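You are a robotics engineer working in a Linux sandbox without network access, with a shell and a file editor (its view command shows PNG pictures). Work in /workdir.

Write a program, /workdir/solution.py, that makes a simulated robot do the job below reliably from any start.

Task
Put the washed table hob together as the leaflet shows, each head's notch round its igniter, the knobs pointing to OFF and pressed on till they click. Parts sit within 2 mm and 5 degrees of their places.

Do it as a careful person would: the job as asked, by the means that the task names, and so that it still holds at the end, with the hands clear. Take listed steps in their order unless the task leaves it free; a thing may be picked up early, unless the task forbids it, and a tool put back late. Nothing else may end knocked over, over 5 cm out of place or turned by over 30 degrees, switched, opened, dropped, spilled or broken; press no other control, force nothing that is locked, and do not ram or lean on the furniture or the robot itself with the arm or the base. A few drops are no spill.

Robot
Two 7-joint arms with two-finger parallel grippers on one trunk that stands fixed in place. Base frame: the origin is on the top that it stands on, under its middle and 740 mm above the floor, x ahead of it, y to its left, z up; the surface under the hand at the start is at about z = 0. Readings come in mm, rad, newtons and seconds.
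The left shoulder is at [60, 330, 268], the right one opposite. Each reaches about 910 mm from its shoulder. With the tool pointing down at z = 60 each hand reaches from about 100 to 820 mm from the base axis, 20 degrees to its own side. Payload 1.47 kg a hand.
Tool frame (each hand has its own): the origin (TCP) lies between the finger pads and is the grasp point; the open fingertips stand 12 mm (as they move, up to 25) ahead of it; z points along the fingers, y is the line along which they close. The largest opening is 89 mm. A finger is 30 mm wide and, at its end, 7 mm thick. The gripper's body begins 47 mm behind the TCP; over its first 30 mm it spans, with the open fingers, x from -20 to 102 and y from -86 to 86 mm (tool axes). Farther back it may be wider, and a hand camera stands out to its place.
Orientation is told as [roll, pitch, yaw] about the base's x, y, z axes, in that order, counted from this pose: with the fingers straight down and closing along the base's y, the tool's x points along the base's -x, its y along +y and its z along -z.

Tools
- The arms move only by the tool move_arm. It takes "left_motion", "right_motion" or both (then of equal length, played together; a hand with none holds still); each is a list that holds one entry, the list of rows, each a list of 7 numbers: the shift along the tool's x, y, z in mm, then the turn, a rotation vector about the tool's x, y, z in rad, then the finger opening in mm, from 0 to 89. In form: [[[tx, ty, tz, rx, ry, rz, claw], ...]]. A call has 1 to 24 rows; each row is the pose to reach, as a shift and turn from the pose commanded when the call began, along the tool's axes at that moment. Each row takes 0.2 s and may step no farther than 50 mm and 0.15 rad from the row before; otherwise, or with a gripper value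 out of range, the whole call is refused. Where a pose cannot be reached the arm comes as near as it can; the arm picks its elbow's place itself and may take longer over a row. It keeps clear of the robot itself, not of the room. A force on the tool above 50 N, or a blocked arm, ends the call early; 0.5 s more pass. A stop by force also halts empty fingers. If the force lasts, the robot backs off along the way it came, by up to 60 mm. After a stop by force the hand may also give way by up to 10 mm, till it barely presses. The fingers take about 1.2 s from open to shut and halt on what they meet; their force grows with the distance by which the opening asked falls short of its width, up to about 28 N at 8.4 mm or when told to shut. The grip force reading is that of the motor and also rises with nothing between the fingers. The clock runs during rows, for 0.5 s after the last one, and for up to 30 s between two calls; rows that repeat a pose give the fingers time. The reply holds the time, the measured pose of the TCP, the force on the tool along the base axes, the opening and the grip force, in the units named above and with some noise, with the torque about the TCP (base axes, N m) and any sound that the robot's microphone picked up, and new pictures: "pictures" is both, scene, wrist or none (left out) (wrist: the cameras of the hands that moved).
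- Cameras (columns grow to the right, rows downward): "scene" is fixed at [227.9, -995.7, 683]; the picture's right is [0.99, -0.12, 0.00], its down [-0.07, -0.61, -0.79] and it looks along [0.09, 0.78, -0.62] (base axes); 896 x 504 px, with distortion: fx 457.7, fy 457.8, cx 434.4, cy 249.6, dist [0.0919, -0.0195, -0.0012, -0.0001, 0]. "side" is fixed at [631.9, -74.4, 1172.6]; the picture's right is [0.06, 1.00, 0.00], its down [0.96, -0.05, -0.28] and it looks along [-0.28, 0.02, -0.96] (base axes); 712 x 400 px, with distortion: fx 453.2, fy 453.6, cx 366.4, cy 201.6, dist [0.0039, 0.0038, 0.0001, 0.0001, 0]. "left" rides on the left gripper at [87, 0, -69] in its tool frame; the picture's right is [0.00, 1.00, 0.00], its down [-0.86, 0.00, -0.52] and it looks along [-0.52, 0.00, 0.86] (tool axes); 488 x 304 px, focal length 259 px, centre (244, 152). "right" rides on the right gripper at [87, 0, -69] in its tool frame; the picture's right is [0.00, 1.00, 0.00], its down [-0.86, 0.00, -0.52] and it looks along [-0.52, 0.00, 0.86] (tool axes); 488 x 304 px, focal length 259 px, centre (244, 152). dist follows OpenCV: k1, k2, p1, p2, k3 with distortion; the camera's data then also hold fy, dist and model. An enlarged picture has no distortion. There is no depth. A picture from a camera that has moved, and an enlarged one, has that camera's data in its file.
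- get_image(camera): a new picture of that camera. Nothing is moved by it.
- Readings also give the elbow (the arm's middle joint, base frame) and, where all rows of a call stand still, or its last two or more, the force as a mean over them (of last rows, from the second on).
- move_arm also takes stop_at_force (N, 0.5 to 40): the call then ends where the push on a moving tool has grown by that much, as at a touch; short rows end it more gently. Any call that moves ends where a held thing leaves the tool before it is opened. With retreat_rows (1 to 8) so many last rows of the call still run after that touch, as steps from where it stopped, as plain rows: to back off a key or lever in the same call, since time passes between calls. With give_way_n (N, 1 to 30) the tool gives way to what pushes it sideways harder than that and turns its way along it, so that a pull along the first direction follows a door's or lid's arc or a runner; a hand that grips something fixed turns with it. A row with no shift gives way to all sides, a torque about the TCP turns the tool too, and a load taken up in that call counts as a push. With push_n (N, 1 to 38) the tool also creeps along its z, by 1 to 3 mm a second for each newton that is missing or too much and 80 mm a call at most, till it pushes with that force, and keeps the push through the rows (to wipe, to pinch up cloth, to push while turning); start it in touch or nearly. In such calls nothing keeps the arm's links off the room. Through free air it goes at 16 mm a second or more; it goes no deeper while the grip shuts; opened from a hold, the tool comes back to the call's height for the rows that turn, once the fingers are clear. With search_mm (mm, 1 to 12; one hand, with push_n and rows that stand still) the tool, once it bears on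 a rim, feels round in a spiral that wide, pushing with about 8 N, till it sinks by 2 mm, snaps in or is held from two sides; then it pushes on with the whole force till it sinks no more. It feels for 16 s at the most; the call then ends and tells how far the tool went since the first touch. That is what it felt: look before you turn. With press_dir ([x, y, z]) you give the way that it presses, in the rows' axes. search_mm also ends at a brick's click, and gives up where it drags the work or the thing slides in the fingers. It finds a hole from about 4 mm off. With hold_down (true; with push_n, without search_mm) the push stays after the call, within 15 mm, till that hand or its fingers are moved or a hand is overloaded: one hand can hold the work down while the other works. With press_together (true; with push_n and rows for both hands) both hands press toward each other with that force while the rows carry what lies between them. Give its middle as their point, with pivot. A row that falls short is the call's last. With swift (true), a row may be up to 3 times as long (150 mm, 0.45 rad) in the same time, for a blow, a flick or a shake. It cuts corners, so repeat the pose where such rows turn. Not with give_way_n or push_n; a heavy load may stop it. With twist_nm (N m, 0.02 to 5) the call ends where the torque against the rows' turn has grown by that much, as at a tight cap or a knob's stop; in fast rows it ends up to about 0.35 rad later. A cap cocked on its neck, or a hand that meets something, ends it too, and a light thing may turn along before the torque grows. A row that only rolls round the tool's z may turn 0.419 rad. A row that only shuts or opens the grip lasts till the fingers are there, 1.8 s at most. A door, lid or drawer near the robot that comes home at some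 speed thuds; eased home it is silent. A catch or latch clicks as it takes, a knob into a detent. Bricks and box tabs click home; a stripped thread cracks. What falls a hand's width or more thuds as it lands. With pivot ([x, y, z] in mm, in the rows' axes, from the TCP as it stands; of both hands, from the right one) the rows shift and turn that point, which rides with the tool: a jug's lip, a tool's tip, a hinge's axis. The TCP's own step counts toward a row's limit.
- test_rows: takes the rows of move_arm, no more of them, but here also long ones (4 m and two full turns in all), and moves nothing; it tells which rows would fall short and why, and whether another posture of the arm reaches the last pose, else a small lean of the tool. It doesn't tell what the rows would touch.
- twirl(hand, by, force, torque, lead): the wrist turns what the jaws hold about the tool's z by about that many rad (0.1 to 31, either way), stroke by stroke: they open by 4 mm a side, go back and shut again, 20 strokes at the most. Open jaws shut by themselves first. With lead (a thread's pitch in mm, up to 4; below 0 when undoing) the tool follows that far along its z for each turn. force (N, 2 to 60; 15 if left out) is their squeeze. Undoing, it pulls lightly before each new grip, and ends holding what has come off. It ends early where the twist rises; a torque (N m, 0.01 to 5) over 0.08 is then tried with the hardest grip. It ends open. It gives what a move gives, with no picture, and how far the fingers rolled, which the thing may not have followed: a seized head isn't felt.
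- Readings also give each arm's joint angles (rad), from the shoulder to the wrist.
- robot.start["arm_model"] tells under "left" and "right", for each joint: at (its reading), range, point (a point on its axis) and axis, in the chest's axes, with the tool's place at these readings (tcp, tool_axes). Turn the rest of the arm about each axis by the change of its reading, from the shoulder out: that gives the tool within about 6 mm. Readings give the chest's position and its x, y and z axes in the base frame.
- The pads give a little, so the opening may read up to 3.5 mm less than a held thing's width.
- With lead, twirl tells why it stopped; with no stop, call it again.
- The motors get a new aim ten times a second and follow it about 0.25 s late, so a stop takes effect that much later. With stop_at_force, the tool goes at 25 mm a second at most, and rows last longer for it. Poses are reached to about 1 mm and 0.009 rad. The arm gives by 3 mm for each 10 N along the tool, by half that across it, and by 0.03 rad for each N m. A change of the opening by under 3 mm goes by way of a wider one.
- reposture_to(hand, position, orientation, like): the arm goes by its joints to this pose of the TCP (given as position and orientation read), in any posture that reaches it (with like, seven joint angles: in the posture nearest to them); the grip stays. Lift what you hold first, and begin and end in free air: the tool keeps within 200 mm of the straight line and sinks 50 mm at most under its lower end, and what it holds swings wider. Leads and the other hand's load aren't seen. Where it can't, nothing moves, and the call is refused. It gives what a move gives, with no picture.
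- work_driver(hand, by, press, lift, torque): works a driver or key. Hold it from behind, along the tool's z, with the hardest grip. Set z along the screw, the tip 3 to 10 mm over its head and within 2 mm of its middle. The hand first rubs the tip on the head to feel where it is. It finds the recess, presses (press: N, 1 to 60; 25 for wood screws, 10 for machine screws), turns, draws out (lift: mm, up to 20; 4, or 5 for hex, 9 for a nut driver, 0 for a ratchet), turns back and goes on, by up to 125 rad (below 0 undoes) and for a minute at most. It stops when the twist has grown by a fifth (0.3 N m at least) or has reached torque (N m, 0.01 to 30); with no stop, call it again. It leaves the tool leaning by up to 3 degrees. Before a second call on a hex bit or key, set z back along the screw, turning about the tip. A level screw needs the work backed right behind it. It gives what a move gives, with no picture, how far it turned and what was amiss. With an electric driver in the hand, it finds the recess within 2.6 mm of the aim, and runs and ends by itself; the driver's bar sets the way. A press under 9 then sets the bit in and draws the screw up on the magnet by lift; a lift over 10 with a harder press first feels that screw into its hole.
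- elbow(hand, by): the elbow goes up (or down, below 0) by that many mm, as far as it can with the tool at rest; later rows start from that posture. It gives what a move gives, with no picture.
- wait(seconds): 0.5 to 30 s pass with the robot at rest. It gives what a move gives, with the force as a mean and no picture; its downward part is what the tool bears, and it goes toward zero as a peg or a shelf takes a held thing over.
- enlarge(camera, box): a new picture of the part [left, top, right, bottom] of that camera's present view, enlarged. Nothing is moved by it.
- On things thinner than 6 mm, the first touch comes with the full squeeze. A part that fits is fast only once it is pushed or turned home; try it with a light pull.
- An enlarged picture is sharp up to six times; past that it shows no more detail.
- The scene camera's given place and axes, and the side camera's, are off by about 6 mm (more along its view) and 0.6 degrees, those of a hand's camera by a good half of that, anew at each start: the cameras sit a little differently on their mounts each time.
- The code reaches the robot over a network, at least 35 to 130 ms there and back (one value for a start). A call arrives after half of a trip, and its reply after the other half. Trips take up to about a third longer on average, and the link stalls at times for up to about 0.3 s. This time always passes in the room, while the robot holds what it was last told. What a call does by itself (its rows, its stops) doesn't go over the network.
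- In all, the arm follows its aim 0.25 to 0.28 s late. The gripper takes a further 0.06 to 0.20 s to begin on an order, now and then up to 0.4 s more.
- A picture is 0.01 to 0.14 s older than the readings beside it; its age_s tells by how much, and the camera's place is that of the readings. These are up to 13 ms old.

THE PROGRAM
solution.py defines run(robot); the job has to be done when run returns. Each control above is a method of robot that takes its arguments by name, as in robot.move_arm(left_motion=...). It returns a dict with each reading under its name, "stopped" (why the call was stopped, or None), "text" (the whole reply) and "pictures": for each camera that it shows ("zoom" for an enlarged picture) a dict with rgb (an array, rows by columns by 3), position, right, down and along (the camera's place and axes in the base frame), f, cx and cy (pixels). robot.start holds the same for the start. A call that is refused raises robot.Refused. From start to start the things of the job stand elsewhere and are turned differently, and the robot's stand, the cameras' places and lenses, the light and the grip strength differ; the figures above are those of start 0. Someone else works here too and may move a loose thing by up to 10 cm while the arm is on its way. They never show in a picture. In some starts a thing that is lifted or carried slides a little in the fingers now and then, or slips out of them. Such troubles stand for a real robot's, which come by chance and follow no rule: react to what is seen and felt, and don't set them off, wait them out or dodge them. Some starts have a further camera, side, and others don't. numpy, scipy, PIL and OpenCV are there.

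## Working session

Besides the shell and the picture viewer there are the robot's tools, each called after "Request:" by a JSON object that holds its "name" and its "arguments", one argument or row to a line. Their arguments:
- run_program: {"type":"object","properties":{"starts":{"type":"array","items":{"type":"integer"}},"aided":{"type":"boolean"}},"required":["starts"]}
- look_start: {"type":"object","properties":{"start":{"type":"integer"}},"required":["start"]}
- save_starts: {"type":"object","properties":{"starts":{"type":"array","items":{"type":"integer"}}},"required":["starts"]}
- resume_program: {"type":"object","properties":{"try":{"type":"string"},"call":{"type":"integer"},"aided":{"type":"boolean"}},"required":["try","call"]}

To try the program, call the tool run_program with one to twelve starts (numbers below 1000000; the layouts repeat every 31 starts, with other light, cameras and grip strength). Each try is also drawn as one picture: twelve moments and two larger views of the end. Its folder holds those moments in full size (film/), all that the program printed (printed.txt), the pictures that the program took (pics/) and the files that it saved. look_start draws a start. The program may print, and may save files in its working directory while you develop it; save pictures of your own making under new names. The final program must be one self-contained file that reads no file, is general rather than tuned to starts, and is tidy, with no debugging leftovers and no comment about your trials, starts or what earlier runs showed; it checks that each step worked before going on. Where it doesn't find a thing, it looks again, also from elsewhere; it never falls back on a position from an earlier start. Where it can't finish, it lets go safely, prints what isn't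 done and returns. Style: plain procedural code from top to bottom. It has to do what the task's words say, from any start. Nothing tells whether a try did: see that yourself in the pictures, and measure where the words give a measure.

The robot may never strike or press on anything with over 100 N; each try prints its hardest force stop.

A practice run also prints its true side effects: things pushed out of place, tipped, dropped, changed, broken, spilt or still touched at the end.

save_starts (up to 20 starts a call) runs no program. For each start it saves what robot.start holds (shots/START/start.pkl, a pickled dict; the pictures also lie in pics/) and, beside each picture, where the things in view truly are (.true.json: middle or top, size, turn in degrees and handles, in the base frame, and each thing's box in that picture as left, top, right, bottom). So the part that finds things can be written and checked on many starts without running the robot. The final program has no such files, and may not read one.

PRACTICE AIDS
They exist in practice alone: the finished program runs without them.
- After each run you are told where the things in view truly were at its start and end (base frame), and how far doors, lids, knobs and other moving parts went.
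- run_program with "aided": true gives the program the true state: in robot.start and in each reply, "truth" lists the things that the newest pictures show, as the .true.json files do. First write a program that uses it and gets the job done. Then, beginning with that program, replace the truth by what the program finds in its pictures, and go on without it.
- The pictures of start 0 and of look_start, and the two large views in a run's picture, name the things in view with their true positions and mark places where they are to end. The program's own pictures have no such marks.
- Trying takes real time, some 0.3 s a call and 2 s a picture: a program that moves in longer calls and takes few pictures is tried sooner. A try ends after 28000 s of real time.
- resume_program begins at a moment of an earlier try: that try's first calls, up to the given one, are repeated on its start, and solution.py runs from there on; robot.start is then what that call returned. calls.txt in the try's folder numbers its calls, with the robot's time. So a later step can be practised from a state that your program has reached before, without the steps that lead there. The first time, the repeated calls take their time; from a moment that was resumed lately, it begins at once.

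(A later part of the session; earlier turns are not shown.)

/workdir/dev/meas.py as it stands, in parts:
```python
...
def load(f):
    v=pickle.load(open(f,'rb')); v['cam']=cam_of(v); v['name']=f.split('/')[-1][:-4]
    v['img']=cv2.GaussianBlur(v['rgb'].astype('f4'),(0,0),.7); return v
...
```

Request:
{"name": "run_program", "arguments": {
  "starts": [32,34,36,37,38,41,44,46,51,52,60,61]
}}

```text
start 32: the program ran to its end; ended at 509 s after 355 calls; force stops 0; side effects: none; picture: runs/019_start32/film.png
truly, at the start (base frame, mm): table hob body middle [294.0, -200.0, 40.0], turned -90.0 degrees; large spill dish middle [196.0, 91.0, 8.0], turned -66.0 degrees; large burner head middle [144.0, -657.0, 12.0], turned 5.0 degrees; large flame ring middle [569.0, 190.0, 6.0], turned -164.0 degrees; large burner cap middle [442.0, -704.0, 8.0], turned 81.0 degrees; large pan support middle [388.0, -477.0, 28.0], turned -65.0 degrees; small spill dish middle [169.0, -460.0, 8.0], turned -111.0 degrees; small burner head middle [481.0, -153.0, 12.0], turned -54.0 degrees; small flame ring middle [350.0, -647.0, 6.0], turned -112.0 degrees; small burner cap middle [372.0, 211.0, 8.0], turned -128.0 degrees; small pan support middle [405.0, 70.0, 28.0], turned -119.0 degrees; hob knob middle [54.0, -522.0, 14.0], turned 79.0 degrees; table hob leaflet middle [631.0, -213.0, 133.0], turned -90.0 degrees
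truly, at the end (base frame, mm): table hob body middle [294.0, -200.0, 40.0], turned -90.0 degrees; large spill dish middle [313.0, -114.0, 70.0], turned -97.0 degrees; large burner head middle [313.0, -115.0, 75.0], turned -89.0 degrees; large flame ring middle [313.0, -114.0, 88.0], turned 151.0 degrees; large burner cap middle [313.0, -115.0, 96.0], turned 157.0 degrees; large pan support middle [314.0, -115.0, 90.0], turned 0.0 degrees; small spill dish middle [313.0, -292.0, 70.0], turned -125.0 degrees; small burner head middle [314.0, -292.0, 75.0], turned -91.0 degrees; small flame ring middle [314.0, -292.0, 88.0], turned -52.0 degrees; small burner cap middle [313.0, -292.0, 96.0], turned -172.0 degrees; small pan support middle [314.0, -292.0, 90.0], turned -179.0 degrees; hob knob middle [196.0, -115.0, 79.0], turned -91.0 degrees; hob knob middle [196.0, -292.0, 79.0], turned -89.0 degrees
The hob is put together.
refusals 0

start 34: the program ran to its end; ended at 488 s after 324 calls; force stops 0; side effects: none; picture: runs/019_start34/film.png
truly, at the start (base frame, mm): table hob body middle [256.0, 119.0, 40.0], turned 1.0 degrees; large spill dish middle [205.0, 446.0, 8.0], turned -36.0 degrees; large burner head middle [140.0, -87.0, 12.0], turned 56.0 degrees; large flame ring middle [379.0, 495.0, 6.0], turned -143.0 degrees; large burner cap middle [316.0, -387.0, 8.0], turned 17.0 degrees; large pan support middle [487.0, -232.0, 28.0], turned -110.0 degrees; small spill dish middle [245.0, -226.0, 8.0], turned 68.0 degrees; small burner head middle [192.0, 572.0, 12.0], turned 0.0 degrees; small flame ring middle [78.0, -243.0, 6.0], turned 110.0 degrees; small burner cap middle [470.0, 334.0, 8.0], turned 17.0 degrees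; small pan support middle [564.0, 583.0, 28.0], turned -65.0 degrees; hob knob middle [513.0, 422.0, 14.0], turned -12.0 degrees; hob knob middle [540.0, -378.0, 14.0], turned -113.0 degrees; table hob leaflet middle [633.0, 109.0, 133.0], turned -88.0 degrees
truly, at the end (base frame, mm): table hob body middle [256.0, 119.0, 40.0], turned 1.0 degrees; large spill dish middle [170.0, 137.0, 70.0], turned -154.0 degrees; large burner head middle [171.0, 136.0, 75.0], turned 1.0 degrees; large flame ring middle [172.0, 136.0, 88.0], turned 128.0 degrees; large burner cap middle [316.0, -387.0, 8.0], turned 17.0 degrees; large pan support middle [487.0, -232.0, 28.0], turned -110.0 degrees; small spill dish middle [347.0, 140.0, 70.0], turned 85.0 degrees; small burner head middle [348.0, 141.0, 75.0], turned 2.0 degrees; small flame ring middle [78.0, -243.0, 6.0], turned 110.0 degrees; small burner cap middle [470.0, 334.0, 8.0], turned 17.0 degrees; small pan support middle [564.0, 583.0, 28.0], turned -65.0 degrees; hob knob middle [513.0, 422.0, 14.0], turned -12.0 degrees; hob knob middle [540.0, -378.0, 14.0], turned -113.0 degrees
n):
       ~~~~~~~~~^^^^^^^^^^^^^^^^^^^
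  File "solution.py", line 1795, in g
    r=f(*a,**k)
  File "solution.py", line 1452, in reachable
    return bool(first and second) and in_reach(arm, [*thinned(first, 11), grasp, *thinned(second, 11), release])
                                      ~~~~~~~~^^^^^^^^^^^^^^^^^^^^^^^^^^^^^^^^^^^^^^^^^^^^^^^^^^^^^^^^^^^^^^^^^^
  File "solution.py", line 635, in in_reach
    reply = arm.robot.test_rows(**{arm.name + "_motion": [rows_to(arm, thinned(poses, 24))]})
  File "solution.py", line 1878, in test_rows
    if _D.bad>120: raise RuntimeError('too many refusals')
                   ^^^^^^^^^^^^^^^^^^^^^^^^^^^^^^^^^^^^^^^
RuntimeError: too many refusals

repost refusals 121

start 36: the program ran to its end; ended at 657 s after 439 calls; force stops 0; side effects: none; picture: runs/019_start36/film.png
truly, at the start (base frame, mm): table hob body middle [312.0, -35.0, 40.0], turned -172.0 degrees; large spill dish middle [251.0, 229.0, 8.0], turned -86.0 degrees; large burner head middle [233.0, -419.0, 12.0], turned 155.0 degrees; large flame ring middle [388.0, 473.0, 6.0], turned -108.0 degrees; large burner cap middle [623.0, -328.0, 8.0], turned 64.0 degrees; large pan support middle [383.0, -345.0, 28.0], turned -67.0 degrees; small spill dish middle [196.0, -296.0, 8.0], turned 88.0 degrees; small burner head middle [194.0, 340.0, 12.0], turned -32.0 degrees; small flame ring middle [409.0, -579.0, 6.0], turned -55.0 degrees; small burner cap middle [100.0, 181.0, 8.0], turned -105.0 degrees; small pan support middle [480.0, 283.0, 28.0], turned 73.0 degrees; hob knob middle [359.0, 323.0, 14.0], turned 45.0 degrees; hob knob middle [537.0, -379.0, 14.0], turned -149.0 degrees; table hob leaflet middle [627.0, -25.0, 133.0], turned -93.0 degrees
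truly, at the end (base frame, mm): table hob body middle [312.0, -35.0, 40.0], turned -172.0 degrees; large spill dish middle [399.0, -43.0, 70.0], turned -108.0 degrees; large burner head middle [399.0, -42.0, 75.0], turned -173.0 degrees; large flame ring middle [399.0, -42.0, 88.0], turned -175.0 degrees; large burner cap middle [399.0, -43.0, 96.0], turned 162.0 degrees; large pan support middle [398.0, -44.0, 90.0], turned 8.0 degrees; small spill dish middle [223.0, -67.0, 70.0], turned 75.0 degrees; small burner head middle [223.0, -67.0, 75.0], turned -172.0 degrees; small flame ring middle [223.0, -66.0, 88.0], turned 42.0 degrees; small burner cap middle [222.0, -65.0, 96.0], turned -26.0 degrees; small pan support middle [223.0, -67.0, 90.0], turned 8.0 degrees; hob knob middle [207.0, 49.0, 79.0], turned -172.0 degrees; hob knob middle [382.0, 74.0, 79.0], turned -172.0 degrees
The hob is put together.
SLIP:Sdish search:Sdish Sdish:2picks search:Lhead Lhead:2picks Ssupport:2picks press:knob press:knob refusals 1

start 37: the program ran to its end; ended at 538 s after 365 calls; force stops 0; side effects: none; picture: runs/019_start37/film.png
truly, at the start (base frame, mm): table hob body middle [344.0, 250.0, 40.0], turned -90.0 degrees; large spill dish middle [75.0, 491.0, 8.0], turned 105.0 degrees; large burner head middle [455.0, -162.0, 12.0], turned 13.0 degrees; large flame ring middle [251.0, 737.0, 6.0], turned 146.0 degrees; large burner cap middle [582.0, -150.0, 8.0], turned 76.0 degrees; large pan support middle [455.0, -24.0, 28.0], turned -91.0 degrees; small spill dish middle [300.0, -51.0, 8.0], turned -172.0 degrees; small burner head middle [422.0, 740.0, 12.0], turned -111.0 degrees; small flame ring middle [105.0, -38.0,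 6.0], turned -160.0 degrees; small burner cap middle [603.0, 632.0, 8.0], turned -158.0 degrees; small pan support middle [416.0, 544.0, 28.0], turned -101.0 degrees; hob knob middle [588.0, 553.0, 14.0], turned 119.0 degrees; hob knob middle [264.0, -222.0, 14.0], turned -119.0 degrees; table hob leaflet middle [662.0, 245.0, 133.0], turned -85.0 degrees
truly, at the end (base frame, mm): table hob body middle [344.0, 250.0, 40.0], turned -90.0 degrees; large spill dish middle [363.0, 335.0, 70.0], turned -30.0 degrees; large burner head middle [363.0, 335.0, 75.0], turned -90.0 degrees; large flame ring middle [362.0, 335.0, 88.0], turned 86.0 degrees; large burner cap middle [362.0, 335.0, 96.0], turned 121.0 degrees; large pan support middle [364.0, 335.0, 90.0], turned -90.0 degrees; small spill dish middle [363.0, 158.0, 70.0], turned -142.0 degrees; small burner head middle [363.0, 159.0, 75.0], turned -90.0 degrees; small flame ring middle [363.0, 159.0, 88.0], turned -145.0 degrees; small burner cap middle [364.0, 158.0, 96.0], turned 141.0 degrees; small pan support middle [363.0, 157.0, 90.0], turned -90.0 degrees; hob knob middle [246.0, 335.0, 79.0], turned -90.0 degrees; hob knob middle [246.0, 158.0, 79.0], turned -90.0 degrees; paprika tin middle [208.0, -825.0, 10.0], turned -78.0 degrees
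The hob is put together.
repost press:Shead press:knob press:knob press:knob knob:2picks refusals 0

start 38: the program ran to its end; ended at 513 s after 361 calls; force stops 0; side effects: none; picture: runs/019_start38/film.png
truly, at the start (base frame, mm): table hob body middle [344.0, -250.0, 40.0], turned -90.0 degrees; large spill dish middle [163.0, 48.0, 8.0], turned -80.0 degrees; large burner head middle [423.0, -698.0, 12.0], turned 41.0 degrees; large flame ring middle [322.0, 179.0, 6.0], turned -53.0 degrees; large burner cap middle [604.0, -525.0, 8.0], turned 115.0 degrees; large pan support middle [409.0, -574.0, 28.0], turned -90.0 degrees; small spill dish middle [127.0, -541.0, 8.0], turned 57.0 degrees; small burner head middle [624.0, 22.0, 12.0], turned 97.0 degrees; small flame ring middle [196.0, -726.0, 6.0], turned 3.0 degrees; small burner cap middle [155.0, 195.0, 8.0], turned 146.0 degrees; small pan support middle [439.0, 28.0, 28.0], turned -97.0 degrees; hob knob middle [441.0, 139.0, 14.0], turned -4.0 degrees; hob knob middle [542.0, -723.0, 14.0], turned 101.0 degrees; table hob leaflet middle [649.0, -248.0, 133.0], turned -90.0 degrees
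truly, at the end (base frame, mm): table hob body middle [344.0, -250.0, 40.0], turned -90.0 degrees; large spill dish middle [363.0, -166.0, 70.0], turned -125.0 degrees; large burner head middle [363.0, -165.0, 75.0], turned -90.0 degrees; large flame ring middle [363.0, -165.0, 88.0], turned -82.0 degrees; large burner cap middle [363.0, -165.0, 96.0], turned -155.0 degrees; large pan support middle [364.0, -165.0, 90.0], turned -90.0 degrees; small spill dish middle [364.0, -342.0, 70.0], turned 117.0 degrees; small burner head middle [364.0, -342.0, 75.0], turned -89.0 degrees; small flame ring middle [364.0, -343.0, 88.0], turned 63.0 degrees; small burner cap middle [364.0, -343.0, 96.0], turned 41.0 degrees; small pan support middle [364.0, -342.0, 90.0], turned -90.0 degrees; hob knob middle [246.0, -165.0, 79.0], turned -90.0 degrees; hob knob middle [246.0, -342.0, 79.0], turned -89.0 degrees
The hob is put together.
relay:Shead Shead:2picks refusals 0

start 41: the program ran to its end; ended at 533 s after 379 calls; force stops 0; side effects: none; picture: runs/019_start41/film.png
truly, at the start (base frame, mm): table hob body middle [294.0, -150.0, 40.0], turned -90.0 degrees; large spill dish middle [168.0, 118.0, 8.0], turned -3.0 degrees; large burner head middle [543.0, -477.0, 12.0], turned -79.0 degrees; large flame ring middle [334.0, 198.0, 6.0], turned -158.0 degrees; large burner cap middle [477.0, -623.0, 8.0], turned -105.0 degrees; large pan support middle [393.0, -412.0, 28.0], turned 88.0 degrees; small spill dish middle [226.0, -409.0, 8.0], turned -102.0 degrees; small burner head middle [373.0, 289.0, 12.0], turned -18.0 degrees; small flame ring middle [204.0, -622.0, 6.0], turned -146.0 degrees; small burner cap middle [243.0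, 233.0, 8.0], turned 146.0 degrees; small pan support middle [490.0, 149.0, 28.0], turned 86.0 degrees; hob knob middle [473.0, 258.0, 14.0], turned 80.0 degrees; hob knob middle [335.0, -623.0, 14.0], turned 156.0 degrees; table hob leaflet middle [601.0, -203.0, 133.0], turned -88.0 degrees
truly, at the end (base frame, mm): table hob body middle [294.0, -150.0, 40.0], turned -90.0 degrees; large spill dish middle [314.0, -65.0, 70.0], turned -33.0 degrees; large burner head middle [314.0, -65.0, 75.0], turned -90.0 degrees; large flame ring middle [313.0, -66.0, 88.0], turned 168.0 degrees; large burner cap middle [313.0, -65.0, 96.0], turned -30.0 degrees; large pan support middle [313.0, -65.0, 90.0], turned 180.0 degrees; small spill dish middle [313.0, -243.0, 70.0], turned -102.0 degrees; small burner head middle [313.0, -242.0, 75.0], turned -91.0 degrees; small flame ring middle [312.0, -242.0, 88.0], turned -71.0 degrees; small burner cap middle [311.0, -242.0, 96.0], turned 103.0 degrees; small pan support middle [314.0, -242.0, 90.0], turned 0.0 degrees; hob knob middle [196.0, -242.0, 79.0], turned -87.0 degrees; hob knob middle [196.0, -65.0, 79.0], turned -90.0 degrees
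The hob is put together.
SLIP:Lring search:Lring Lring:2picks press:knob refusals 0

start 44: the program ran to its end; ended at 764 s after 510 calls; force stops 0; side effects: none; picture: runs/019_start44/film.png
truly, at the start (base frame, mm): table hob body middle [344.0, -250.0, 40.0], turned -90.0 degrees; large spill dish middle [271.0, 23.0, 8.0], turned -66.0 degrees; large burner head middle [378.0, -731.0, 12.0], turned -20.0 degrees; large flame ring middle [599.0, 40.0, 6.0], turned -98.0 degrees; large burner cap middle [648.0, -522.0, 8.0], turned 152.0 degrees; large pan support middle [450.0, -552.0, 28.0], turned -82.0 degrees; small spill dish middle [159.0, -682.0, 8.0], turned -118.0 degrees; small burner head middle [482.0, 287.0, 12.0], turned 124.0 degrees; small flame ring middle [147.0, -549.0, 6.0], turned -45.0 degrees; small burner cap middle [14.0, -137.0, 8.0], turned -161.0 degrees; small pan support middle [446.0, 23.0, 28.0], turned -117.0 degrees; hob knob middle [191.0, 145.0, 14.0], turned 159.0 degrees; hob knob middle [517.0, -280.0, 14.0], turned 107.0 degrees; table hob leaflet middle [659.0, -221.0, 133.0], turned -89.0 degrees
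truly, at the end (base frame, mm): table hob body middle [344.0, -250.0, 40.0], turned -90.0 degrees; large spill dish middle [363.0, -165.0, 70.0], turned -96.0 degrees; large burner head middle [364.0, -165.0, 75.0], turned -90.0 degrees; large flame ring middle [364.0, -164.0, 88.0], turned 172.0 degrees; large burner cap middle [363.0, -164.0, 96.0], turned 93.0 degrees; large pan support middle [362.0, -164.0, 90.0], turned -89.0 degrees; small spill dish middle [363.0, -342.0, 70.0], turned -41.0 degrees; small burner head middle [363.0, -342.0, 75.0], turned -89.0 degrees; small flame ring middle [362.0, -342.0, 88.0], turned 30.0 degrees; small burner cap middle [362.0, -342.0, 96.0], turned 79.0 degrees; small pan support middle [364.0, -343.0, 90.0], turned 180.0 degrees; hob knob middle [246.0, -342.0, 79.0], turned -91.0 degrees; hob knob middle [246.0, -165.0, 79.0], turned -90.0 degrees
The hob is put together.
SLIP:Lcap insp:t178 search:Lcap tip:Lcap insp:t176 search:Lcap tip:Lcap insp:t178 search:Lcap tip:Lcap insp:t178 search:Lcap tip:Lcap search:Lcap Lcap:6picks press:knob search:knob refusals 0

start 46: the program ran to its end; ended at 750 s after 497 calls; force stops 0; side effects: none; picture: runs/019_start46/film.png
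truly, at the start (base frame, mm): table hob body middle [307.0, -164.0, 40.0], turned -175.0 degrees; large spill dish middle [174.0, 180.0, 8.0], turned 56.0 degrees; large burner head middle [329.0, -586.0, 12.0], turned -81.0 degrees; large flame ring middle [426.0, 311.0, 6.0], turned -14.0 degrees; large burner cap middle [449.0, -581.0, 8.0], turned 3.0 degrees; large pan support middle [463.0, -418.0, 28.0], turned -91.0 degrees; small spill dish middle [213.0, -406.0, 8.0], turned -138.0 degrees; small burner head middle [544.0, 294.0, 12.0], turned -11.0 degrees; small flame ring middle [210.0, -639.0, 6.0], turned 78.0 degrees; small burner cap middle [166.0, 35.0, 8.0], turned -82.0 degrees; small pan support middle [367.0, 164.0, 28.0], turned -78.0 degrees; hob knob middle [688.0, 122.0, 14.0], turned -156.0 degrees; hob knob middle [637.0, -416.0, 14.0], turned 23.0 degrees; table hob leaflet middle [686.0, -151.0, 133.0], turned -90.0 degrees
truly, at the end (base frame, mm): table hob body middle [307.0, -164.0, 40.0], turned -175.0 degrees; large spill dish middle [394.0, -176.0, 70.0], turned 31.0 degrees; large burner head middle [393.0, -176.0, 75.0], turned -175.0 degrees; large flame ring middle [392.0, -176.0, 88.0], turned -72.0 degrees; large burner cap middle [392.0, -176.0, 96.0], turned 54.0 degrees; large pan support middle [394.0, -175.0, 90.0], turned -84.0 degrees; small spill dish middle [217.0, -192.0, 70.0], turned -12.0 degrees; small burner head middle [216.0, -193.0, 75.0], turned -176.0 degrees; small flame ring middle [216.0, -192.0, 88.0], turned -172.0 degrees; small burner cap middle [217.0, -192.0, 96.0], turned -107.0 degrees; small pan support middle [216.0, -192.0, 90.0], turned -84.0 degrees; hob knob middle [206.0, -76.0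, 79.0], turned -174.0 degrees; hob knob middle [382.0, -59.0, 79.0], turned -174.0 degrees
The hob is put together.
noroute: SLIP:Ssupport search:Ssupport SLIP:Ssupport search:Ssupport Ssupport:3picks SLIP:knob insp:t124 search:knob tip:knob insp:t125 search:knob tip:knob search:knob knob:3picks refusals 1

start 51: the program ran to its end; ended at 976 s after 628 calls; force stops 0; side effects: none; picture: runs/019_start51/film.png
truly, at the start (base frame, mm): table hob body middle [345.0, 63.0, 40.0], turned 179.0 degrees; large spill dish middle [250.0, 316.0, 8.0], turned -32.0 degrees; large burner head middle [249.0, -301.0, 12.0], turned 149.0 degrees; large flame ring middle [35.0, 161.0, 6.0], turned -149.0 degrees; large burner cap middle [581.0, -381.0, 8.0], turned -177.0 degrees; large pan support middle [438.0, -272.0, 28.0], turned -49.0 degrees; small spill dish middle [155.0, -145.0, 8.0], turned -78.0 degrees; small burner head middle [612.0, 340.0, 12.0], turned -16.0 degrees; small flame ring middle [429.0, -418.0, 6.0], turned -135.0 degrees; small burner cap middle [436.0, 538.0, 8.0], turned -60.0 degrees; small pan support middle [446.0, 298.0, 28.0], turned -121.0 degrees; hob knob middle [531.0, 538.0, 14.0], turned -40.0 degrees; hob knob middle [639.0, -204.0, 14.0], turned 34.0 degrees; table hob leaflet middle [665.0, 72.0, 133.0], turned -86.0 degrees
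truly, at the end (base frame, mm): table hob body middle [345.0, 63.0, 40.0], turned 179.0 degrees; large spill dish middle [429.0, 43.0, 70.0], turned -92.0 degrees; large burner head middle [430.0, 42.0, 75.0], turned 179.0 degrees; large flame ring middle [429.0, 42.0, 88.0], turned -44.0 degrees; large burner cap middle [429.0, 42.0, 96.0], turned -134.0 degrees; large pan support middle [430.0, 43.0, 90.0], turned -1.0 degrees; small spill dish middle [253.0, 46.0, 70.0], turned -79.0 degrees; small burner head middle [252.0, 45.0, 75.0], turned 178.0 degrees; small flame ring middle [253.0, 46.0, 88.0], turned -41.0 degrees; small burner cap middle [253.0, 46.0, 96.0], turned -146.0 degrees; small pan support middle [253.0, 46.0, 90.0], turned 179.0 degrees; hob knob middle [255.0, 163.0, 79.0], turned 179.0 degrees; hob knob middle [432.0, 159.0, 79.0], turned 178.0 degrees
The hob is put together.
repost SLIP:Sdish search:Sdish Sdish:2picks SLIP:Lring search:Lring SLIP:Lring search:Lring Lring:3picks SLIP:Scap search:Scap Scap:2picks SLIP:Lsupport search:Lsupport Lsupport:2picks SLIP:knob search:knob SLIP:knob search:knob knob:3picks noroute:knob relay:knob noroute:knob knob:4picks refusals 8

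start 52: the program ran to its end; ended at 531 s after 363 calls; force stops 0; side effects: none; picture: runs/019_start52/film.png
truly, at the start (base frame, mm): table hob body middle [344.0, 250.0, 40.0], turned -90.0 degrees; large spill dish middle [278.0, 558.0, 8.0], turned -91.0 degrees; large burner head middle [347.0, -265.0, 12.0], turned 74.0 degrees; large flame ring middle [594.0, 549.0, 6.0], turned -10.0 degrees; large burner cap middle [499.0, -168.0, 8.0], turned -89.0 degrees; large pan support middle [421.0, -24.0, 28.0], turned -72.0 degrees; small spill dish middle [137.0, 88.0, 8.0], turned -16.0 degrees; small burner head middle [476.0, 675.0, 12.0], turned 77.0 degrees; small flame ring middle [170.0, -136.0, 6.0], turned 97.0 degrees; small burner cap middle [94.0, 491.0, 8.0], turned 18.0 degrees; small pan support middle [440.0, 523.0, 28.0], turned -116.0 degrees; hob knob middle [511.0, 315.0, 14.0], turned -45.0 degrees; hob knob middle [691.0, -103.0, 14.0], turned -147.0 degrees; table hob leaflet middle [667.0, 261.0, 133.0], turned -87.0 degrees
truly, at the end (base frame, mm): table hob body middle [344.0, 250.0, 40.0], turned -90.0 degrees; large spill dish middle [363.0, 334.0, 70.0], turned -134.0 degrees; large burner head middle [364.0, 335.0, 75.0], turned -91.0 degrees; large flame ring middle [363.0, 334.0, 88.0], turned -55.0 degrees; large burner cap middle [362.0, 334.0, 96.0], turned -44.0 degrees; large pan support middle [363.0, 335.0, 90.0], turned 0.0 degrees; small spill dish middle [363.0, 157.0, 70.0], turned 13.0 degrees; small burner head middle [364.0, 158.0, 75.0], turned -90.0 degrees; small flame ring middle [363.0, 158.0, 88.0], turned 97.0 degrees; small burner cap middle [363.0, 158.0, 96.0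], turned -87.0 degrees; small pan support middle [363.0, 158.0, 90.0], turned 180.0 degrees; hob knob middle [246.0, 158.0, 79.0], turned -90.0 degrees; hob knob middle [246.0, 335.0, 79.0], turned -91.0 degrees
The hob is put together.
repost repost press:knob refusals 0

start 60: the program ran to its end; ended at 207 s after 204 calls; force stops 0; side effects: none; picture: runs/019_start60/film.png
truly, at the start (base frame, mm): table hob body middle [344.0, -100.0, 40.0], turned -90.0 degrees; large spill dish middle [285.0, 172.0, 8.0], turned -64.0 degrees; large burner head middle [500.0, -381.0, 12.0], turned -12.0 degrees; large flame ring middle [305.0, 326.0, 6.0], turned 0.0 degrees; large burner cap middle [359.0, -489.0, 8.0], turned -64.0 degrees; large pan support middle [533.0, -560.0, 28.0], turned 23.0 degrees; small spill dish middle [187.0, -368.0, 8.0], turned -102.0 degrees; small burner head middle [605.0, 270.0, 12.0], turned -18.0 degrees; small flame ring middle [79.0, -457.0, 6.0], turned 68.0 degrees; small burner cap middle [198.0, 301.0, 8.0], turned -90.0 degrees; small pan support middle [443.0, 171.0, 28.0], turned -119.0 degrees; hob knob middle [582.0, 185.0, 14.0], turned -164.0 degrees; hob knob middle [168.0, -579.0, 14.0], turned 51.0 degrees
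truly, at the end (base frame, mm): table hob body middle [344.0, -100.0, 40.0], turned -90.0 degrees; large spill dish middle [363.0, -15.0, 70.0], turned -139.0 degrees; large burner head middle [500.0, -381.0, 12.0], turned -12.0 degrees; large flame ring middle [305.0, 326.0, 6.0], turned 0.0 degrees; large burner cap middle [359.0, -489.0, 8.0], turned -64.0 degrees; large pan support middle [533.0, -560.0, 28.0], turned 23.0 degrees; small spill dish middle [187.0, -368.0, 8.0], turned -102.0 degrees; small burner head middle [605.0, 270.0, 12.0], turned -18.0 degrees; small flame ring middle [79.0, -457.0, 6.0], turned 68.0 degrees; small burner cap middle [198.0, 301.0, 8.0], turned -90.0 degrees; small pan support middle [443.0, 171.0, 28.0], turned -119.0 degrees; hob knob middle [582.0, 185.0, 14.0], turned -164.0 degrees; hob knob middle [168.0, -579.0, 14.0], turned 51.0 degrees
Not done: small dish, large head, small head, large ring, small ring, large cap, small cap, large support, small support, knob, knob.
Sdish:0picks:FAILED refusals 98

start 61: the program ran to its end; ended at 671 s after 429 calls; force stops 0; side effects: none; picture: runs/019_start61/film.png
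truly, at the start (base frame, mm): table hob body middle [294.0, -200.0, 40.0], turned -90.0 degrees; large spill dish middle [246.0, 79.0, 8.0], turned -80.0 degrees; large burner head middle [-4.0, -440.0, 12.0], turned 37.0 degrees; large flame ring middle [216.0, 268.0, 6.0], turned 48.0 degrees; large burner cap middle [377.0, -666.0, 8.0], turned -161.0 degrees; large pan support middle [391.0, -483.0, 28.0], turned -70.0 degrees; small spill dish middle [233.0, -462.0, 8.0], turned -120.0 degrees; small burner head middle [405.0, 223.0, 12.0], turned -40.0 degrees; small flame ring middle [256.0, -612.0, 6.0], turned 19.0 degrees; small burner cap middle [84.0, 186.0, 8.0], turned 161.0 degrees; small pan support middle [401.0, 87.0, 28.0], turned -121.0 degrees; hob knob middle [500.0, 231.0, 14.0], turned 169.0 degrees; hob knob middle [154.0, -589.0, 14.0], turned 92.0 degrees; table hob leaflet middle [619.0, -195.0, 133.0], turned -84.0 degrees
truly, at the end (base frame, mm): table hob body middle [294.0, -200.0, 40.0], turned -90.0 degrees; large spill dish middle [313.0, -115.0, 70.0], turned -154.0 degrees; large burner head middle [313.0, -115.0, 75.0], turned -90.0 degrees; large flame ring middle [313.0, -115.0, 88.0], turned 18.0 degrees; large burner cap middle [313.0, -116.0, 96.0], turned -71.0 degrees; large pan support middle [314.0, -114.0, 90.0], turned 1.0 degrees; small spill dish middle [312.0, -292.0, 70.0], turned -75.0 degrees; small burner head middle [314.0, -292.0, 75.0], turned -89.0 degrees; small flame ring middle [313.0, -293.0, 88.0], turned 79.0 degrees; small burner cap middle [313.0, -293.0, 96.0], turned -124.0 degrees; small pan support middle [312.0, -292.0, 90.0], turned -180.0 degrees; hob knob middle [196.0, -115.0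, 79.0], turned -90.0 degrees; hob knob middle [196.0, -292.0, 79.0], turned -92.0 degrees
The hob is put together.
search:Shead Shead:2picks press:knob repost press:knob refusals 3
```

```bash
cd /workdir; grep -v -e adjust runs/019_start60/log.txt | cut -c1-330 | head -32; echo; grep -n -A22 '== Sring' runs/019_start34/log.txt | cut -c1-330; grep survey runs/019_start34/log.txt
```

```text
 102.9 survey True hob (333.0,-100.0,0.0 y-90.0 t0.0) leaflet (664.0,-84.0,0.0 y-3.0 t0.0) Ldish(284,171) Sdish(185,-368) Lhead(498,-381) Shead(604,269) Lring(304,326) Sring(80,-455) Lcap(357,-488) Scap(197,301) Lsupport(531,-559) Ssupport(442,171) knob(169,-579) knob(581,185)
 102.9 == Ldish (283.8,171.3,-0.0 y-0.0 t0.0)
 102.9  plan right j [-0.5, -0.4, 0.9, 2.6, 0.5, 0.8, -2.2] seat cost0.9 w4 (335.1,200.9,28.7 y-60.0 t0.0) roll237-> (404.9,-56.9,90.7 y-135.0 t0.0) roll187
 122.1   standing s035.pkl q0.94 (284.7,172.1,-0.0 y1.7 t0.0) vs guess [0.9 0.8 -0.0 |-0.0 0.0 1.7]
 130.6   pick True w 4.4 j [-1.4, -0.9, 2.3, 1.6, 0.8, 1.0, -1.5]
 134.5   held s036.pkl q0.83 w 4.4 slide(tool) [1.0 0.6 -0.0 |-0.6 -0.5 0.0]
 139.8   lowered short 0.6 xy err [1.2 0.7] F [ 0.1 -0.1  0.7] w 4.4 j [-1.1, -0.6, 1.7, 2.3, 0.8, 0.9, -0.7]
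 143.6   seated s037.pkl q0.84 (363.3,-14.9,62.0 y-76.8 t0.0) vs guess [-0.1 0.3 -0.0 |-0.0 -0.0 -1.7]
 143.6 == Sdish (185.4,-367.5,-0.0 y0.0 t0.0)
 153.0    unreachable left (228.9,-342.4,28.7 y120.0 t0.0) left hand would fall short: row 11, 12 (row 11: the arm would meet the other arm; short by 25.0 mm and 0.035 rad; another posture of the arm reaches the last pose)
 153.0    unreachable left (210.5,-324.1,28.7 y150.0 t0.0) left hand would fall short: row 10, 11, 12 (row 10: the arm would meet the other arm; short by 49.0 mm and 0.052 rad; another posture of the arm reaches the last pose)
 153.0    unreachable left (228.9,-342.4,28.7 y120.0 t0.0) left hand would fall short: row 11, 12, 13, 14, 15, 16, 17, 18, 19, 20, 21, 22, 23, 24 (row 11: the arm would meet the other arm; short by 25.0 mm and 0.035 rad; another posture of the arm reaches the
 153.0    unreachable left (228.9,-342.4,28.7 y120.0 t0.0) left hand would fall short: row 11, 12, 13, 14, 15, 16, 17, 18, 19, 20, 21, 22, 23, 24 (row 11: the arm would meet the other arm; short by 25.0 mm and 0.035 rad; another posture of the arm reaches the
 153.0    unreachable left (198.4,-319.0,28.7 y165.0 t0.0) left hand would fall short: row 10, 11, 12 (row 10: the arm would meet the other arm; short by 62.0 mm and 0.07 rad; another posture of the arm reaches the last pose)
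 153.0    unreachable left (220.9,-332.0,28.7 y-45.0 t0.0) left hand would fall short: row 10, 11, 12, 13 (row 10: the arm would meet the other arm; short by 36.0 mm and 0.105 rad; another posture of the arm reaches the last pose)
 153.0    unreachable left (172.4,-319.0,28.7 y-165.0 t0.0) left hand would fall short: row 10, 11, 12, 13, 14 (row 10: the arm would meet the other arm; short by 94.0 mm and 0.07 rad; another posture of the arm reaches the last pose)
 153.0  plan None
 153.0    unreachable left (228.9,-342.4,28.7 y120.0 t0.0) left hand would fall short: row 11, 12 (row 11: the arm would meet the other arm; short by 25.0 mm and 0.035 rad; another posture of the arm reaches the last pose)
 153.0    unreachable left (210.5,-324.1,28.7 y150.0 t0.0) left hand would fall short: row 10, 11, 12 (row 10: the arm would meet the other arm; short by 49.0 mm and 0.052 rad; another posture of the arm reaches the last pose)
 153.0    unreachable left (228.9,-342.4,28.7 y120.0 t0.0) left hand would fall short: row 11, 12, 13, 14, 15, 16, 17, 18, 19, 20, 21, 22, 23, 24 (row 11: the arm would meet the other arm; short by 25.0 mm and 0.035 rad; another posture of the arm reaches the
 153.0    unreachable left (228.9,-342.4,28.7 y120.0 t0.0) left hand would fall short: row 11, 12, 13, 14, 15, 16, 17, 18, 19, 20, 21, 22, 23, 24 (row 11: the arm would meet the other arm; short by 25.0 mm and 0.035 rad; another posture of the arm reaches the
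 153.0    unreachable left (198.4,-319.0,28.7 y165.0 t0.0) left hand would fall short: row 10, 11, 12 (row 10: the arm would meet the other arm; short by 62.0 mm and 0.07 rad; another posture of the arm reaches the last pose)
 153.0    unreachable left (220.9,-332.0,28.7 y-45.0 t0.0) left hand would fall short: row 10, 11, 12, 13 (row 10: the arm would meet the other arm; short by 36.0 mm and 0.105 rad; another posture of the arm reaches the last pose)
 153.0    unreachable left (172.4,-319.0,28.7 y-165.0 t0.0) left hand would fall short: row 10, 11, 12, 13, 14 (row 10: the arm would meet the other arm; short by 94.0 mm and 0.07 rad; another posture of the arm reaches the last pose)
 153.0  plan None
 153.0    unreachable left (228.9,-342.4,28.7 y120.0 t0.0) left hand would fall short: row 11, 12 (row 11: the arm would meet the other arm; short by 25.0 mm and 0.035 rad; another posture of the arm reaches the last pose)
 153.0    unreachable left (210.5,-324.1,28.7 y150.0 t0.0) left hand would fall short: row 10, 11, 12 (row 10: the arm would meet the other arm; short by 49.0 mm and 0.052 rad; another posture of the arm reaches the last pose)
 153.0    unreachable left (228.9,-342.4,28.7 y120.0 t0.0) left hand would fall short: row 11, 12, 13, 14, 15, 16, 17, 18, 19, 20, 21, 22, 23, 24 (row 11: the arm would meet the other arm; short by 25.0 mm and 0.035 rad; another posture of the arm reaches the
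 153.0    unreachable left (228.9,-342.4,28.7 y120.0 t0.0) left hand would fall short: row 11, 12, 13, 14, 15, 16, 17, 18, 19, 20, 21, 22, 23, 24 (row 11: the arm would meet the other arm; short by 25.0 mm and 0.035 rad; another posture of the arm reaches the
 153.0    unreachable left (198.4,-319.0,28.7 y165.0 t0.0) left hand would fall short: row 10, 11, 12 (row 10: the arm would meet the other arm; short by 62.0 mm and 0.07 rad; another posture of the arm reaches the last pose)
 153.0    unreachable left (220.9,-332.0,28.7 y-45.0 t0.0) left hand would fall short: row 10, 11, 12, 13 (row 10: the arm would meet the other arm; short by 36.0 mm and 0.105 rad; another posture of the arm reaches the last pose)
 153.0    unreachable left (172.4,-319.0,28.7 y-165.0 t0.0) left hand would fall short: row 10, 11, 12, 13, 14 (row 10: the arm would meet the other arm; short by 94.0 mm and 0.07 rad; another posture of the arm reaches the last pose)

41: 307.5 == Sring (80.1,-242.3,-0.0 y0.0 t0.0)
42- 315.6    unreachable right (81.4,-237.3,29.2 y-105.0 t27.0) right hand would fall short: row 10, 11 (row 10: the arm would meet the robot's body; short by 74.0 mm and 0.0 rad; another posture of the arm reaches the last pose)
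43- 315.6    unreachable right (83.7,-238.6,29.2 y-135.0 t27.0) right hand would fall short: row 10, 11 (row 10: the arm would meet the robot's body; short by 76.0 mm and 0.0 rad; another posture of the arm reaches the last pose)
44- 315.6    unreachable right (78.8,-237.3,29.2 y-75.0 t27.0) right hand would fall short: row 10, 11 (row 10: the arm would meet the robot's body; short by 79.0 mm and 0.0 rad; another posture of the arm reaches the last pose)
45- 315.6    unreachable left (82.7,-237.8,29.2 y-120.0 t27.0) left hand would fall short: row 12, 13, 14 (row 12: the arm would meet the robot's body; short by 79.0 mm and 0.0 rad; another posture of the arm reaches the last pose)
46- 315.6    unreachable right (81.4,-237.3,29.2 y-105.0 t27.0) right hand would fall short: row 10, 11 (row 10: the arm would meet the robot's body; short by 74.0 mm and 0.0 rad; another posture of the arm reaches the last pose)
47- 315.6    unreachable right (81.4,-237.3,29.2 y-105.0 t27.0) right hand would fall short: row 10, 11 (row 10: the arm would meet the robot's body; short by 74.0 mm and 0.0 rad; another posture of the arm reaches the last pose)
48- 315.6    unreachable right (81.4,-237.3,29.2 y-105.0 t27.0) right hand would fall short: row 10, 11 (row 10: the arm would meet the robot's body; short by 74.0 mm and 0.0 rad; another posture of the arm reaches the last pose)
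49- 315.6    unreachable right (81.4,-237.3,29.2 y-105.0 t27.0) right hand would fall short: row 10, 11, 12 (row 10: the arm would meet the robot's body; short by 74.0 mm and 0.0 rad; another posture of the arm reaches the last pose)
50- 315.6    unreachable right (81.4,-237.3,29.2 y-105.0 t27.0) right hand would fall short: row 10, 11 (row 10: the arm would meet the robot's body; short by 74.0 mm and 0.0 rad; another posture of the arm reaches the last pose)
51- 315.6    unreachable right (77.5,-237.8,29.2 y-60.0 t27.0) right hand would fall short: row 9, 10 (row 9: the arm would meet the robot's body; short by 8.0 mm and 0.052 rad; another posture of the arm reaches the last pose)
52- 315.6    unreachable left (81.9,-239.1,28.8 y-120.0 t19.0) left hand would fall short: row 11, 12 (row 11: the arm would meet the other arm; short by 35.0 mm and 0.017 rad; another posture of the arm reaches the last pose)
53- 315.6    unreachable left (77.5,-237.8,29.2 y-60.0 t27.0) left hand would fall short: row 11, 12, 13 (row 11: the arm would meet the robot's body; short by 21.0 mm and 0.175 rad; another posture of the arm reaches the last pose)
54- 315.6  plan None
55- 315.6    unreachable right (81.4,-237.3,29.2 y-105.0 t27.0) right hand would fall short: row 10, 11 (row 10: the arm would meet the robot's body; short by 74.0 mm and 0.0 rad; another posture of the arm reaches the last pose)
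56- 315.6    unreachable right (83.7,-238.6,29.2 y-135.0 t27.0) right hand would fall short: row 10, 11 (row 10: the arm would meet the robot's body; short by 76.0 mm and 0.0 rad; another posture of the arm reaches the last pose)
57- 315.6    unreachable right (78.8,-237.3,29.2 y-75.0 t27.0) right hand would fall short: row 10, 11 (row 10: the arm would meet the robot's body; short by 79.0 mm and 0.0 rad; another posture of the arm reaches the last pose)
58- 315.6    unreachable left (82.7,-237.8,29.2 y-120.0 t27.0) left hand would fall short: row 12, 13, 14 (row 12: the arm would meet the robot's body; short by 79.0 mm and 0.0 rad; another posture of the arm reaches the last pose)
59- 315.6    unreachable right (81.4,-237.3,29.2 y-105.0 t27.0) right hand would fall short: row 10, 11 (row 10: the arm would meet the robot's body; short by 74.0 mm and 0.0 rad; another posture of the arm reaches the last pose)
60- 315.6    unreachable right (81.4,-237.3,29.2 y-105.0 t27.0) right hand would fall short: row 10, 11 (row 10: the arm would meet the robot's body; short by 74.0 mm and 0.0 rad; another posture of the arm reaches the last pose)
61- 315.6    unreachable right (81.4,-237.3,29.2 y-105.0 t27.0) right hand would fall short: row 10, 11 (row 10: the arm would meet the robot's body; short by 74.0 mm and 0.0 rad; another posture of the arm reaches the last pose)
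62- 315.6    unreachable right (81.4,-237.3,29.2 y-105.0 t27.0) right hand would fall short: row 10, 11, 12 (row 10: the arm would meet the robot's body; short by 74.0 mm and 0.0 rad; another posture of the arm reaches the last pose)
63- 315.6    unreachable right (81.4,-237.3,29.2 y-105.0 t27.0) right hand would fall short: row 10, 11 (row 10: the arm would meet the robot's body; short by 74.0 mm and 0.0 rad; another posture of the arm reaches the last pose)
 105.7 survey True hob (256.3,107.7,0.0 y1.5 t0.0) leaflet (628.0,108.0,0.0 y3.0 t0.0) Ldish(204,447) Sdish(246,-225) Lhead(140,-86) Shead(192,572) Lring(379,496) Sring(80,-242) Lcap(317,-387) Scap(469,335) Lsupport(487,-232) Ssupport(564,584) knob(512,422) knob(539,-378)
```

View /workdir/runs/019_start60/film.png

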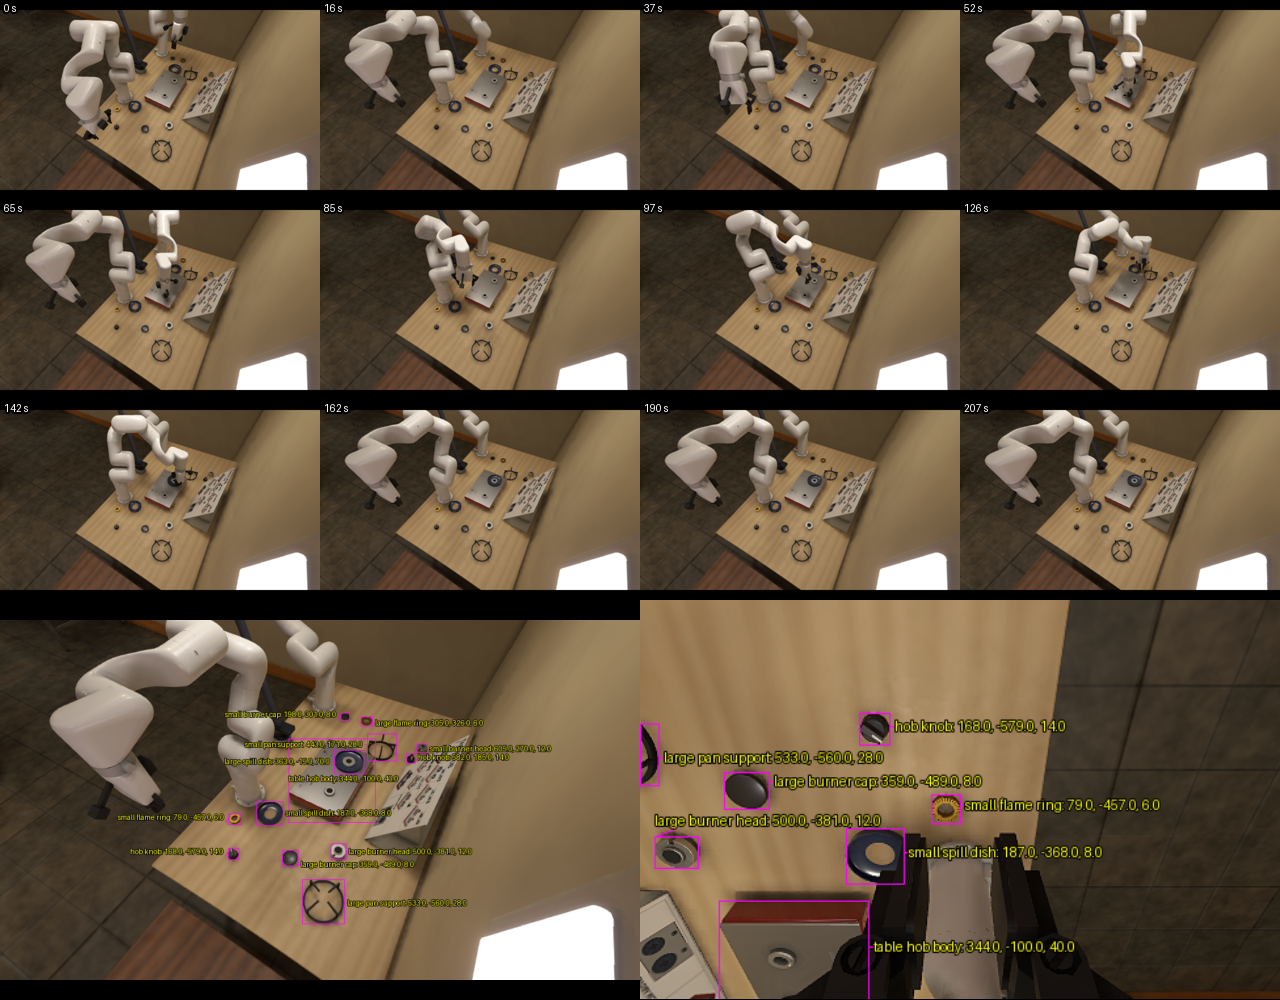

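```bash
cd /workdir; ls -d runs/*_start3 runs/*_start29 runs/*_start30 2>/dev/null; for r in runs/*_start3; do echo $r; grep -A8 '== Sring' $r/log.txt | cut -c1-240; done; cat dev/t_plan.py; ls shots | tr '\n' ' '; ls dev
```

```text
runs/008_start3
runs/011_start3
runs/012_start3
runs/008_start3
runs/011_start3
runs/012_start3
from off import *
WAYS=[]
def mkworld(s):
    T=truth(s); arms=[Record(name=n,side=k,shoulder=np.array([60,330.*k,268]),parked=False,aim=tool_pose((300,300*k,300),np.pi),load=None,width=89,opening=89,joints=[0]*7) for n,k in(('left',1),('right',-1))]
    w=Record(arms=arms,parts=make_parts(),hob=[P for k,z,P in T if k=='hob'][0],leaflet=([P@pose(yaw=90*DEG) for k,z,P in T if k=='leaflet']+[pose((600,-200,0))])[0],empty=[])
    for k,z,P in T:
        for p in w.parts:
            if p.where is None and p.form.kind==k and p.form.size==z: p.where=P; break
    ys=[p.where[1,3] for p in w.parts if p.where is not None]; w.table=(min(ys),max(ys)); return w
if __name__=='__main__':
  for s in (map(int,sys.argv[1:]) if sys.argv[1:] else range(31)):
    w=mkworld(s); out=[]; t=time.time()
    for p in w.parts:
        if p.where is None: continue
        for leg in range(2):
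            pl=(direct_plans(w,p,p.where) or [next(relay_plans(w,p),None)])[0]
            nm=p.form.size[:1].upper()+p.form.kind
            if pl is None: out.append(f'NOPLAN {nm} {p.where[:2,3]}'); p.where=open_goals(w,p)[0]; break
            a=pl.arm; G=p.where@pl.grip.tool; a.aim=raised(G,LIFT); a.roll=roll_of(a,G); a.width=pl.grip.width; a.opening=0; a.load=p; p.held=np.linalg.inv(pl.grip.tool); w0=p.where; p.where=None
            way=next(routes(w,a,a.aim,raised(pl.goal@pl.grip.tool,ABOVE_SEAT),a.width,a.roll,p,p.held),None); top=max((T@p.held)[2,3] for T in way) if way else -1; WAYS.append((p.form,[T@p.held for T in way or []],height_maps(w,[0],[p],True)[0])); a.load=None; p.held=None
            lean=(np.pi-tilt(G))/DEG
            if not pl.final or lean>1 or pl.cost>2.5 or top>140 or top<0: out.append(f"{'' if pl.final else 'RELAY '}{nm}{w0[:2,3].astype(int).tolist()} {a.name[0]} lean{lean:.0f} c{pl.cost:.1f} top{top:.0f};")
            p.where=pl.goal
            if pl.final: break
        p.done=True
    print(s,f'{time.time()-t:.0f}s',*out,flush=True)
    if len(sys.argv)==2:
        ims=[]
        for f,way,Hm in WAYS:
            im=cv2.applyColorMap(np.clip(Hm*2,0,255).astype('u1'),cv2.COLORMAP_BONE)
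            for T in way: cv2.circle(im,tuple(((T[:2,3]-MAP_CORNER)/CELL).astype(int)),int(f.radius/CELL),(0,255,0) if T[2,3]<25 else (0,200,255) if T[2,3]<100 else (0,0,255),1)
            ims.append(im[100:780,130:470].transpose(1,0,2)[::-1,::-1].copy())
        mont(ims[:12],'/workdir/view/a.png',3,0.72)
0 1 10 11 12 13 14 15 16 17 18 19 2 20 21 22 23 24 25 26 27 28 29 3 30 4 5 6 7 8 9 build.sh
cases.py
drop.py
drop2.py
ed.py
fall6.pkl
hobpar.json
hobpar2.json
hooks.py
lg.sh
lib0.py
log.txt
m0.py
meas.py
meas_hob.py
meas_hob2.py
meas_parts.py
mont.py
off.py
ortho.py
pk.py
probe1.py
t_bias.py
t_cal.py
t_col.py
t_dbg.py
t_det.py
t_face.py
t_fall.py
t_fall2.py
t_fall3.py
t_fall4.py
t_fall5.py
t_fall6.py
t_fall7.py
t_find.py
t_headfit.py
t_heldy.py
t_knob.py
t_lie.py
t_n.py
t_plan.py
t_post.py
t_re.py
t_re2.py
t_re3.py
t_rel.py
t_show.py
t_slips.py
t_state.py
t_und.py
tab.pygrep: runs/008_start3/log.txt: No such file or directory
```

```bash
cd /workdir; python3 - <<'EOF'
import pickle,numpy as np,json,glob
s=pickle.load(open('shots/3/start.pkl','rb'))
print(s.keys()); m=s['arm_model']; print(type(m)); print(json.dumps(m,default=lambda x:np.round(x,3).tolist())[:2500])
EOF
```

```text
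dict_keys(['stopped', 'text', 'time_s', 'left_position', 'left_orientation', 'left_wrist_force', 'left_wrist_torque', 'left_width', 'left_grip_force', 'left_joint angles', 'left_elbow', 'right_position', 'right_orientation', 'right_wrist_force', 'right_wrist_torque', 'right_width', 'right_grip_force', 'right_joint angles', 'right_elbow', 'chest position', 'chest axes', 'pictures', 'arm_model'])
<class 'dict'>
{"left": {"at": [1.45665, -0.72536, -0.80093, 2.08916, -0.49812, 1.60029, -2.35777], "range": [[-3.05433, 3.05433], [-2.02458, 2.05949], [-3.05433, 3.05433], [-0.05236, 3.15905], [-3.05433, 3.05433], [-1.65806, 3.10669], [-3.05433, 3.05433]], "point": [[60.0, 330.0, 0.0], [60.0, 330.0, 0.0], [37.9, 523.1, 219.3], [78.4, 500.3, 243.5], [345.7, 286.4, 322.0], [345.7, 286.4, 322.0], [399.7, 232.9, 225.1]], "axis": [[0.0, 0.0, -1.0], [0.9935, 0.1138, 0.0], [0.0755, -0.6591, -0.7482], [0.6303, 0.613, -0.4764], [-0.7085, 0.705, -0.0304], [0.7053, 0.7089, 0.0013], [-0.0015, -0.0004, 1.0]], "slides": [false, false, false, false, false, false, false], "tcp": [399.9, 232.9, 75.3], "tool_axes": [[-1.0, -0.0009, -0.0015], [-0.0009, 1.0, 0.0004], [0.0015, 0.0004, -1.0]]}, "right": {"at": [0.72187, -0.13247, -0.21694, 2.05774, -0.03037, 1.21335, -2.62463], "range": [[-3.05433, 3.05433], [-2.02458, 2.05949], [-3.05433, 3.05433], [-0.05236, 3.15905], [-3.05433, 3.05433], [-1.65806, 3.10669], [-3.05433, 3.05433]], "point": [[60.0, -330.0, 0.0], [60.0, -330.0, 0.0], [31.0, -355.6, 290.5], [76.6, -330.5, 297.2], [380.1, -160.4, 250.0], [380.1, -160.4, 250.0], [446.2, -122.8, 153.0]], "axis": [[0.0, 0.0, 1.0], [-0.6608, 0.7506, 0.0], [-0.0991, -0.0872, 0.9912], [-0.4852, 0.8739, 0.0284], [0.8142, 0.4634, -0.3498], [-0.4947, 0.8691, 0.0], [0.0, 0.0, -1.0]], "slides": [false, false, false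, false, false, false, false], "tcp": [446.2, -122.8, 3.2], "tool_axes": [[-1.0, -0.0004, 0.0], [-0.0004, 1.0, 0.0], [0.0, 0.0, -1.0]]}}
```

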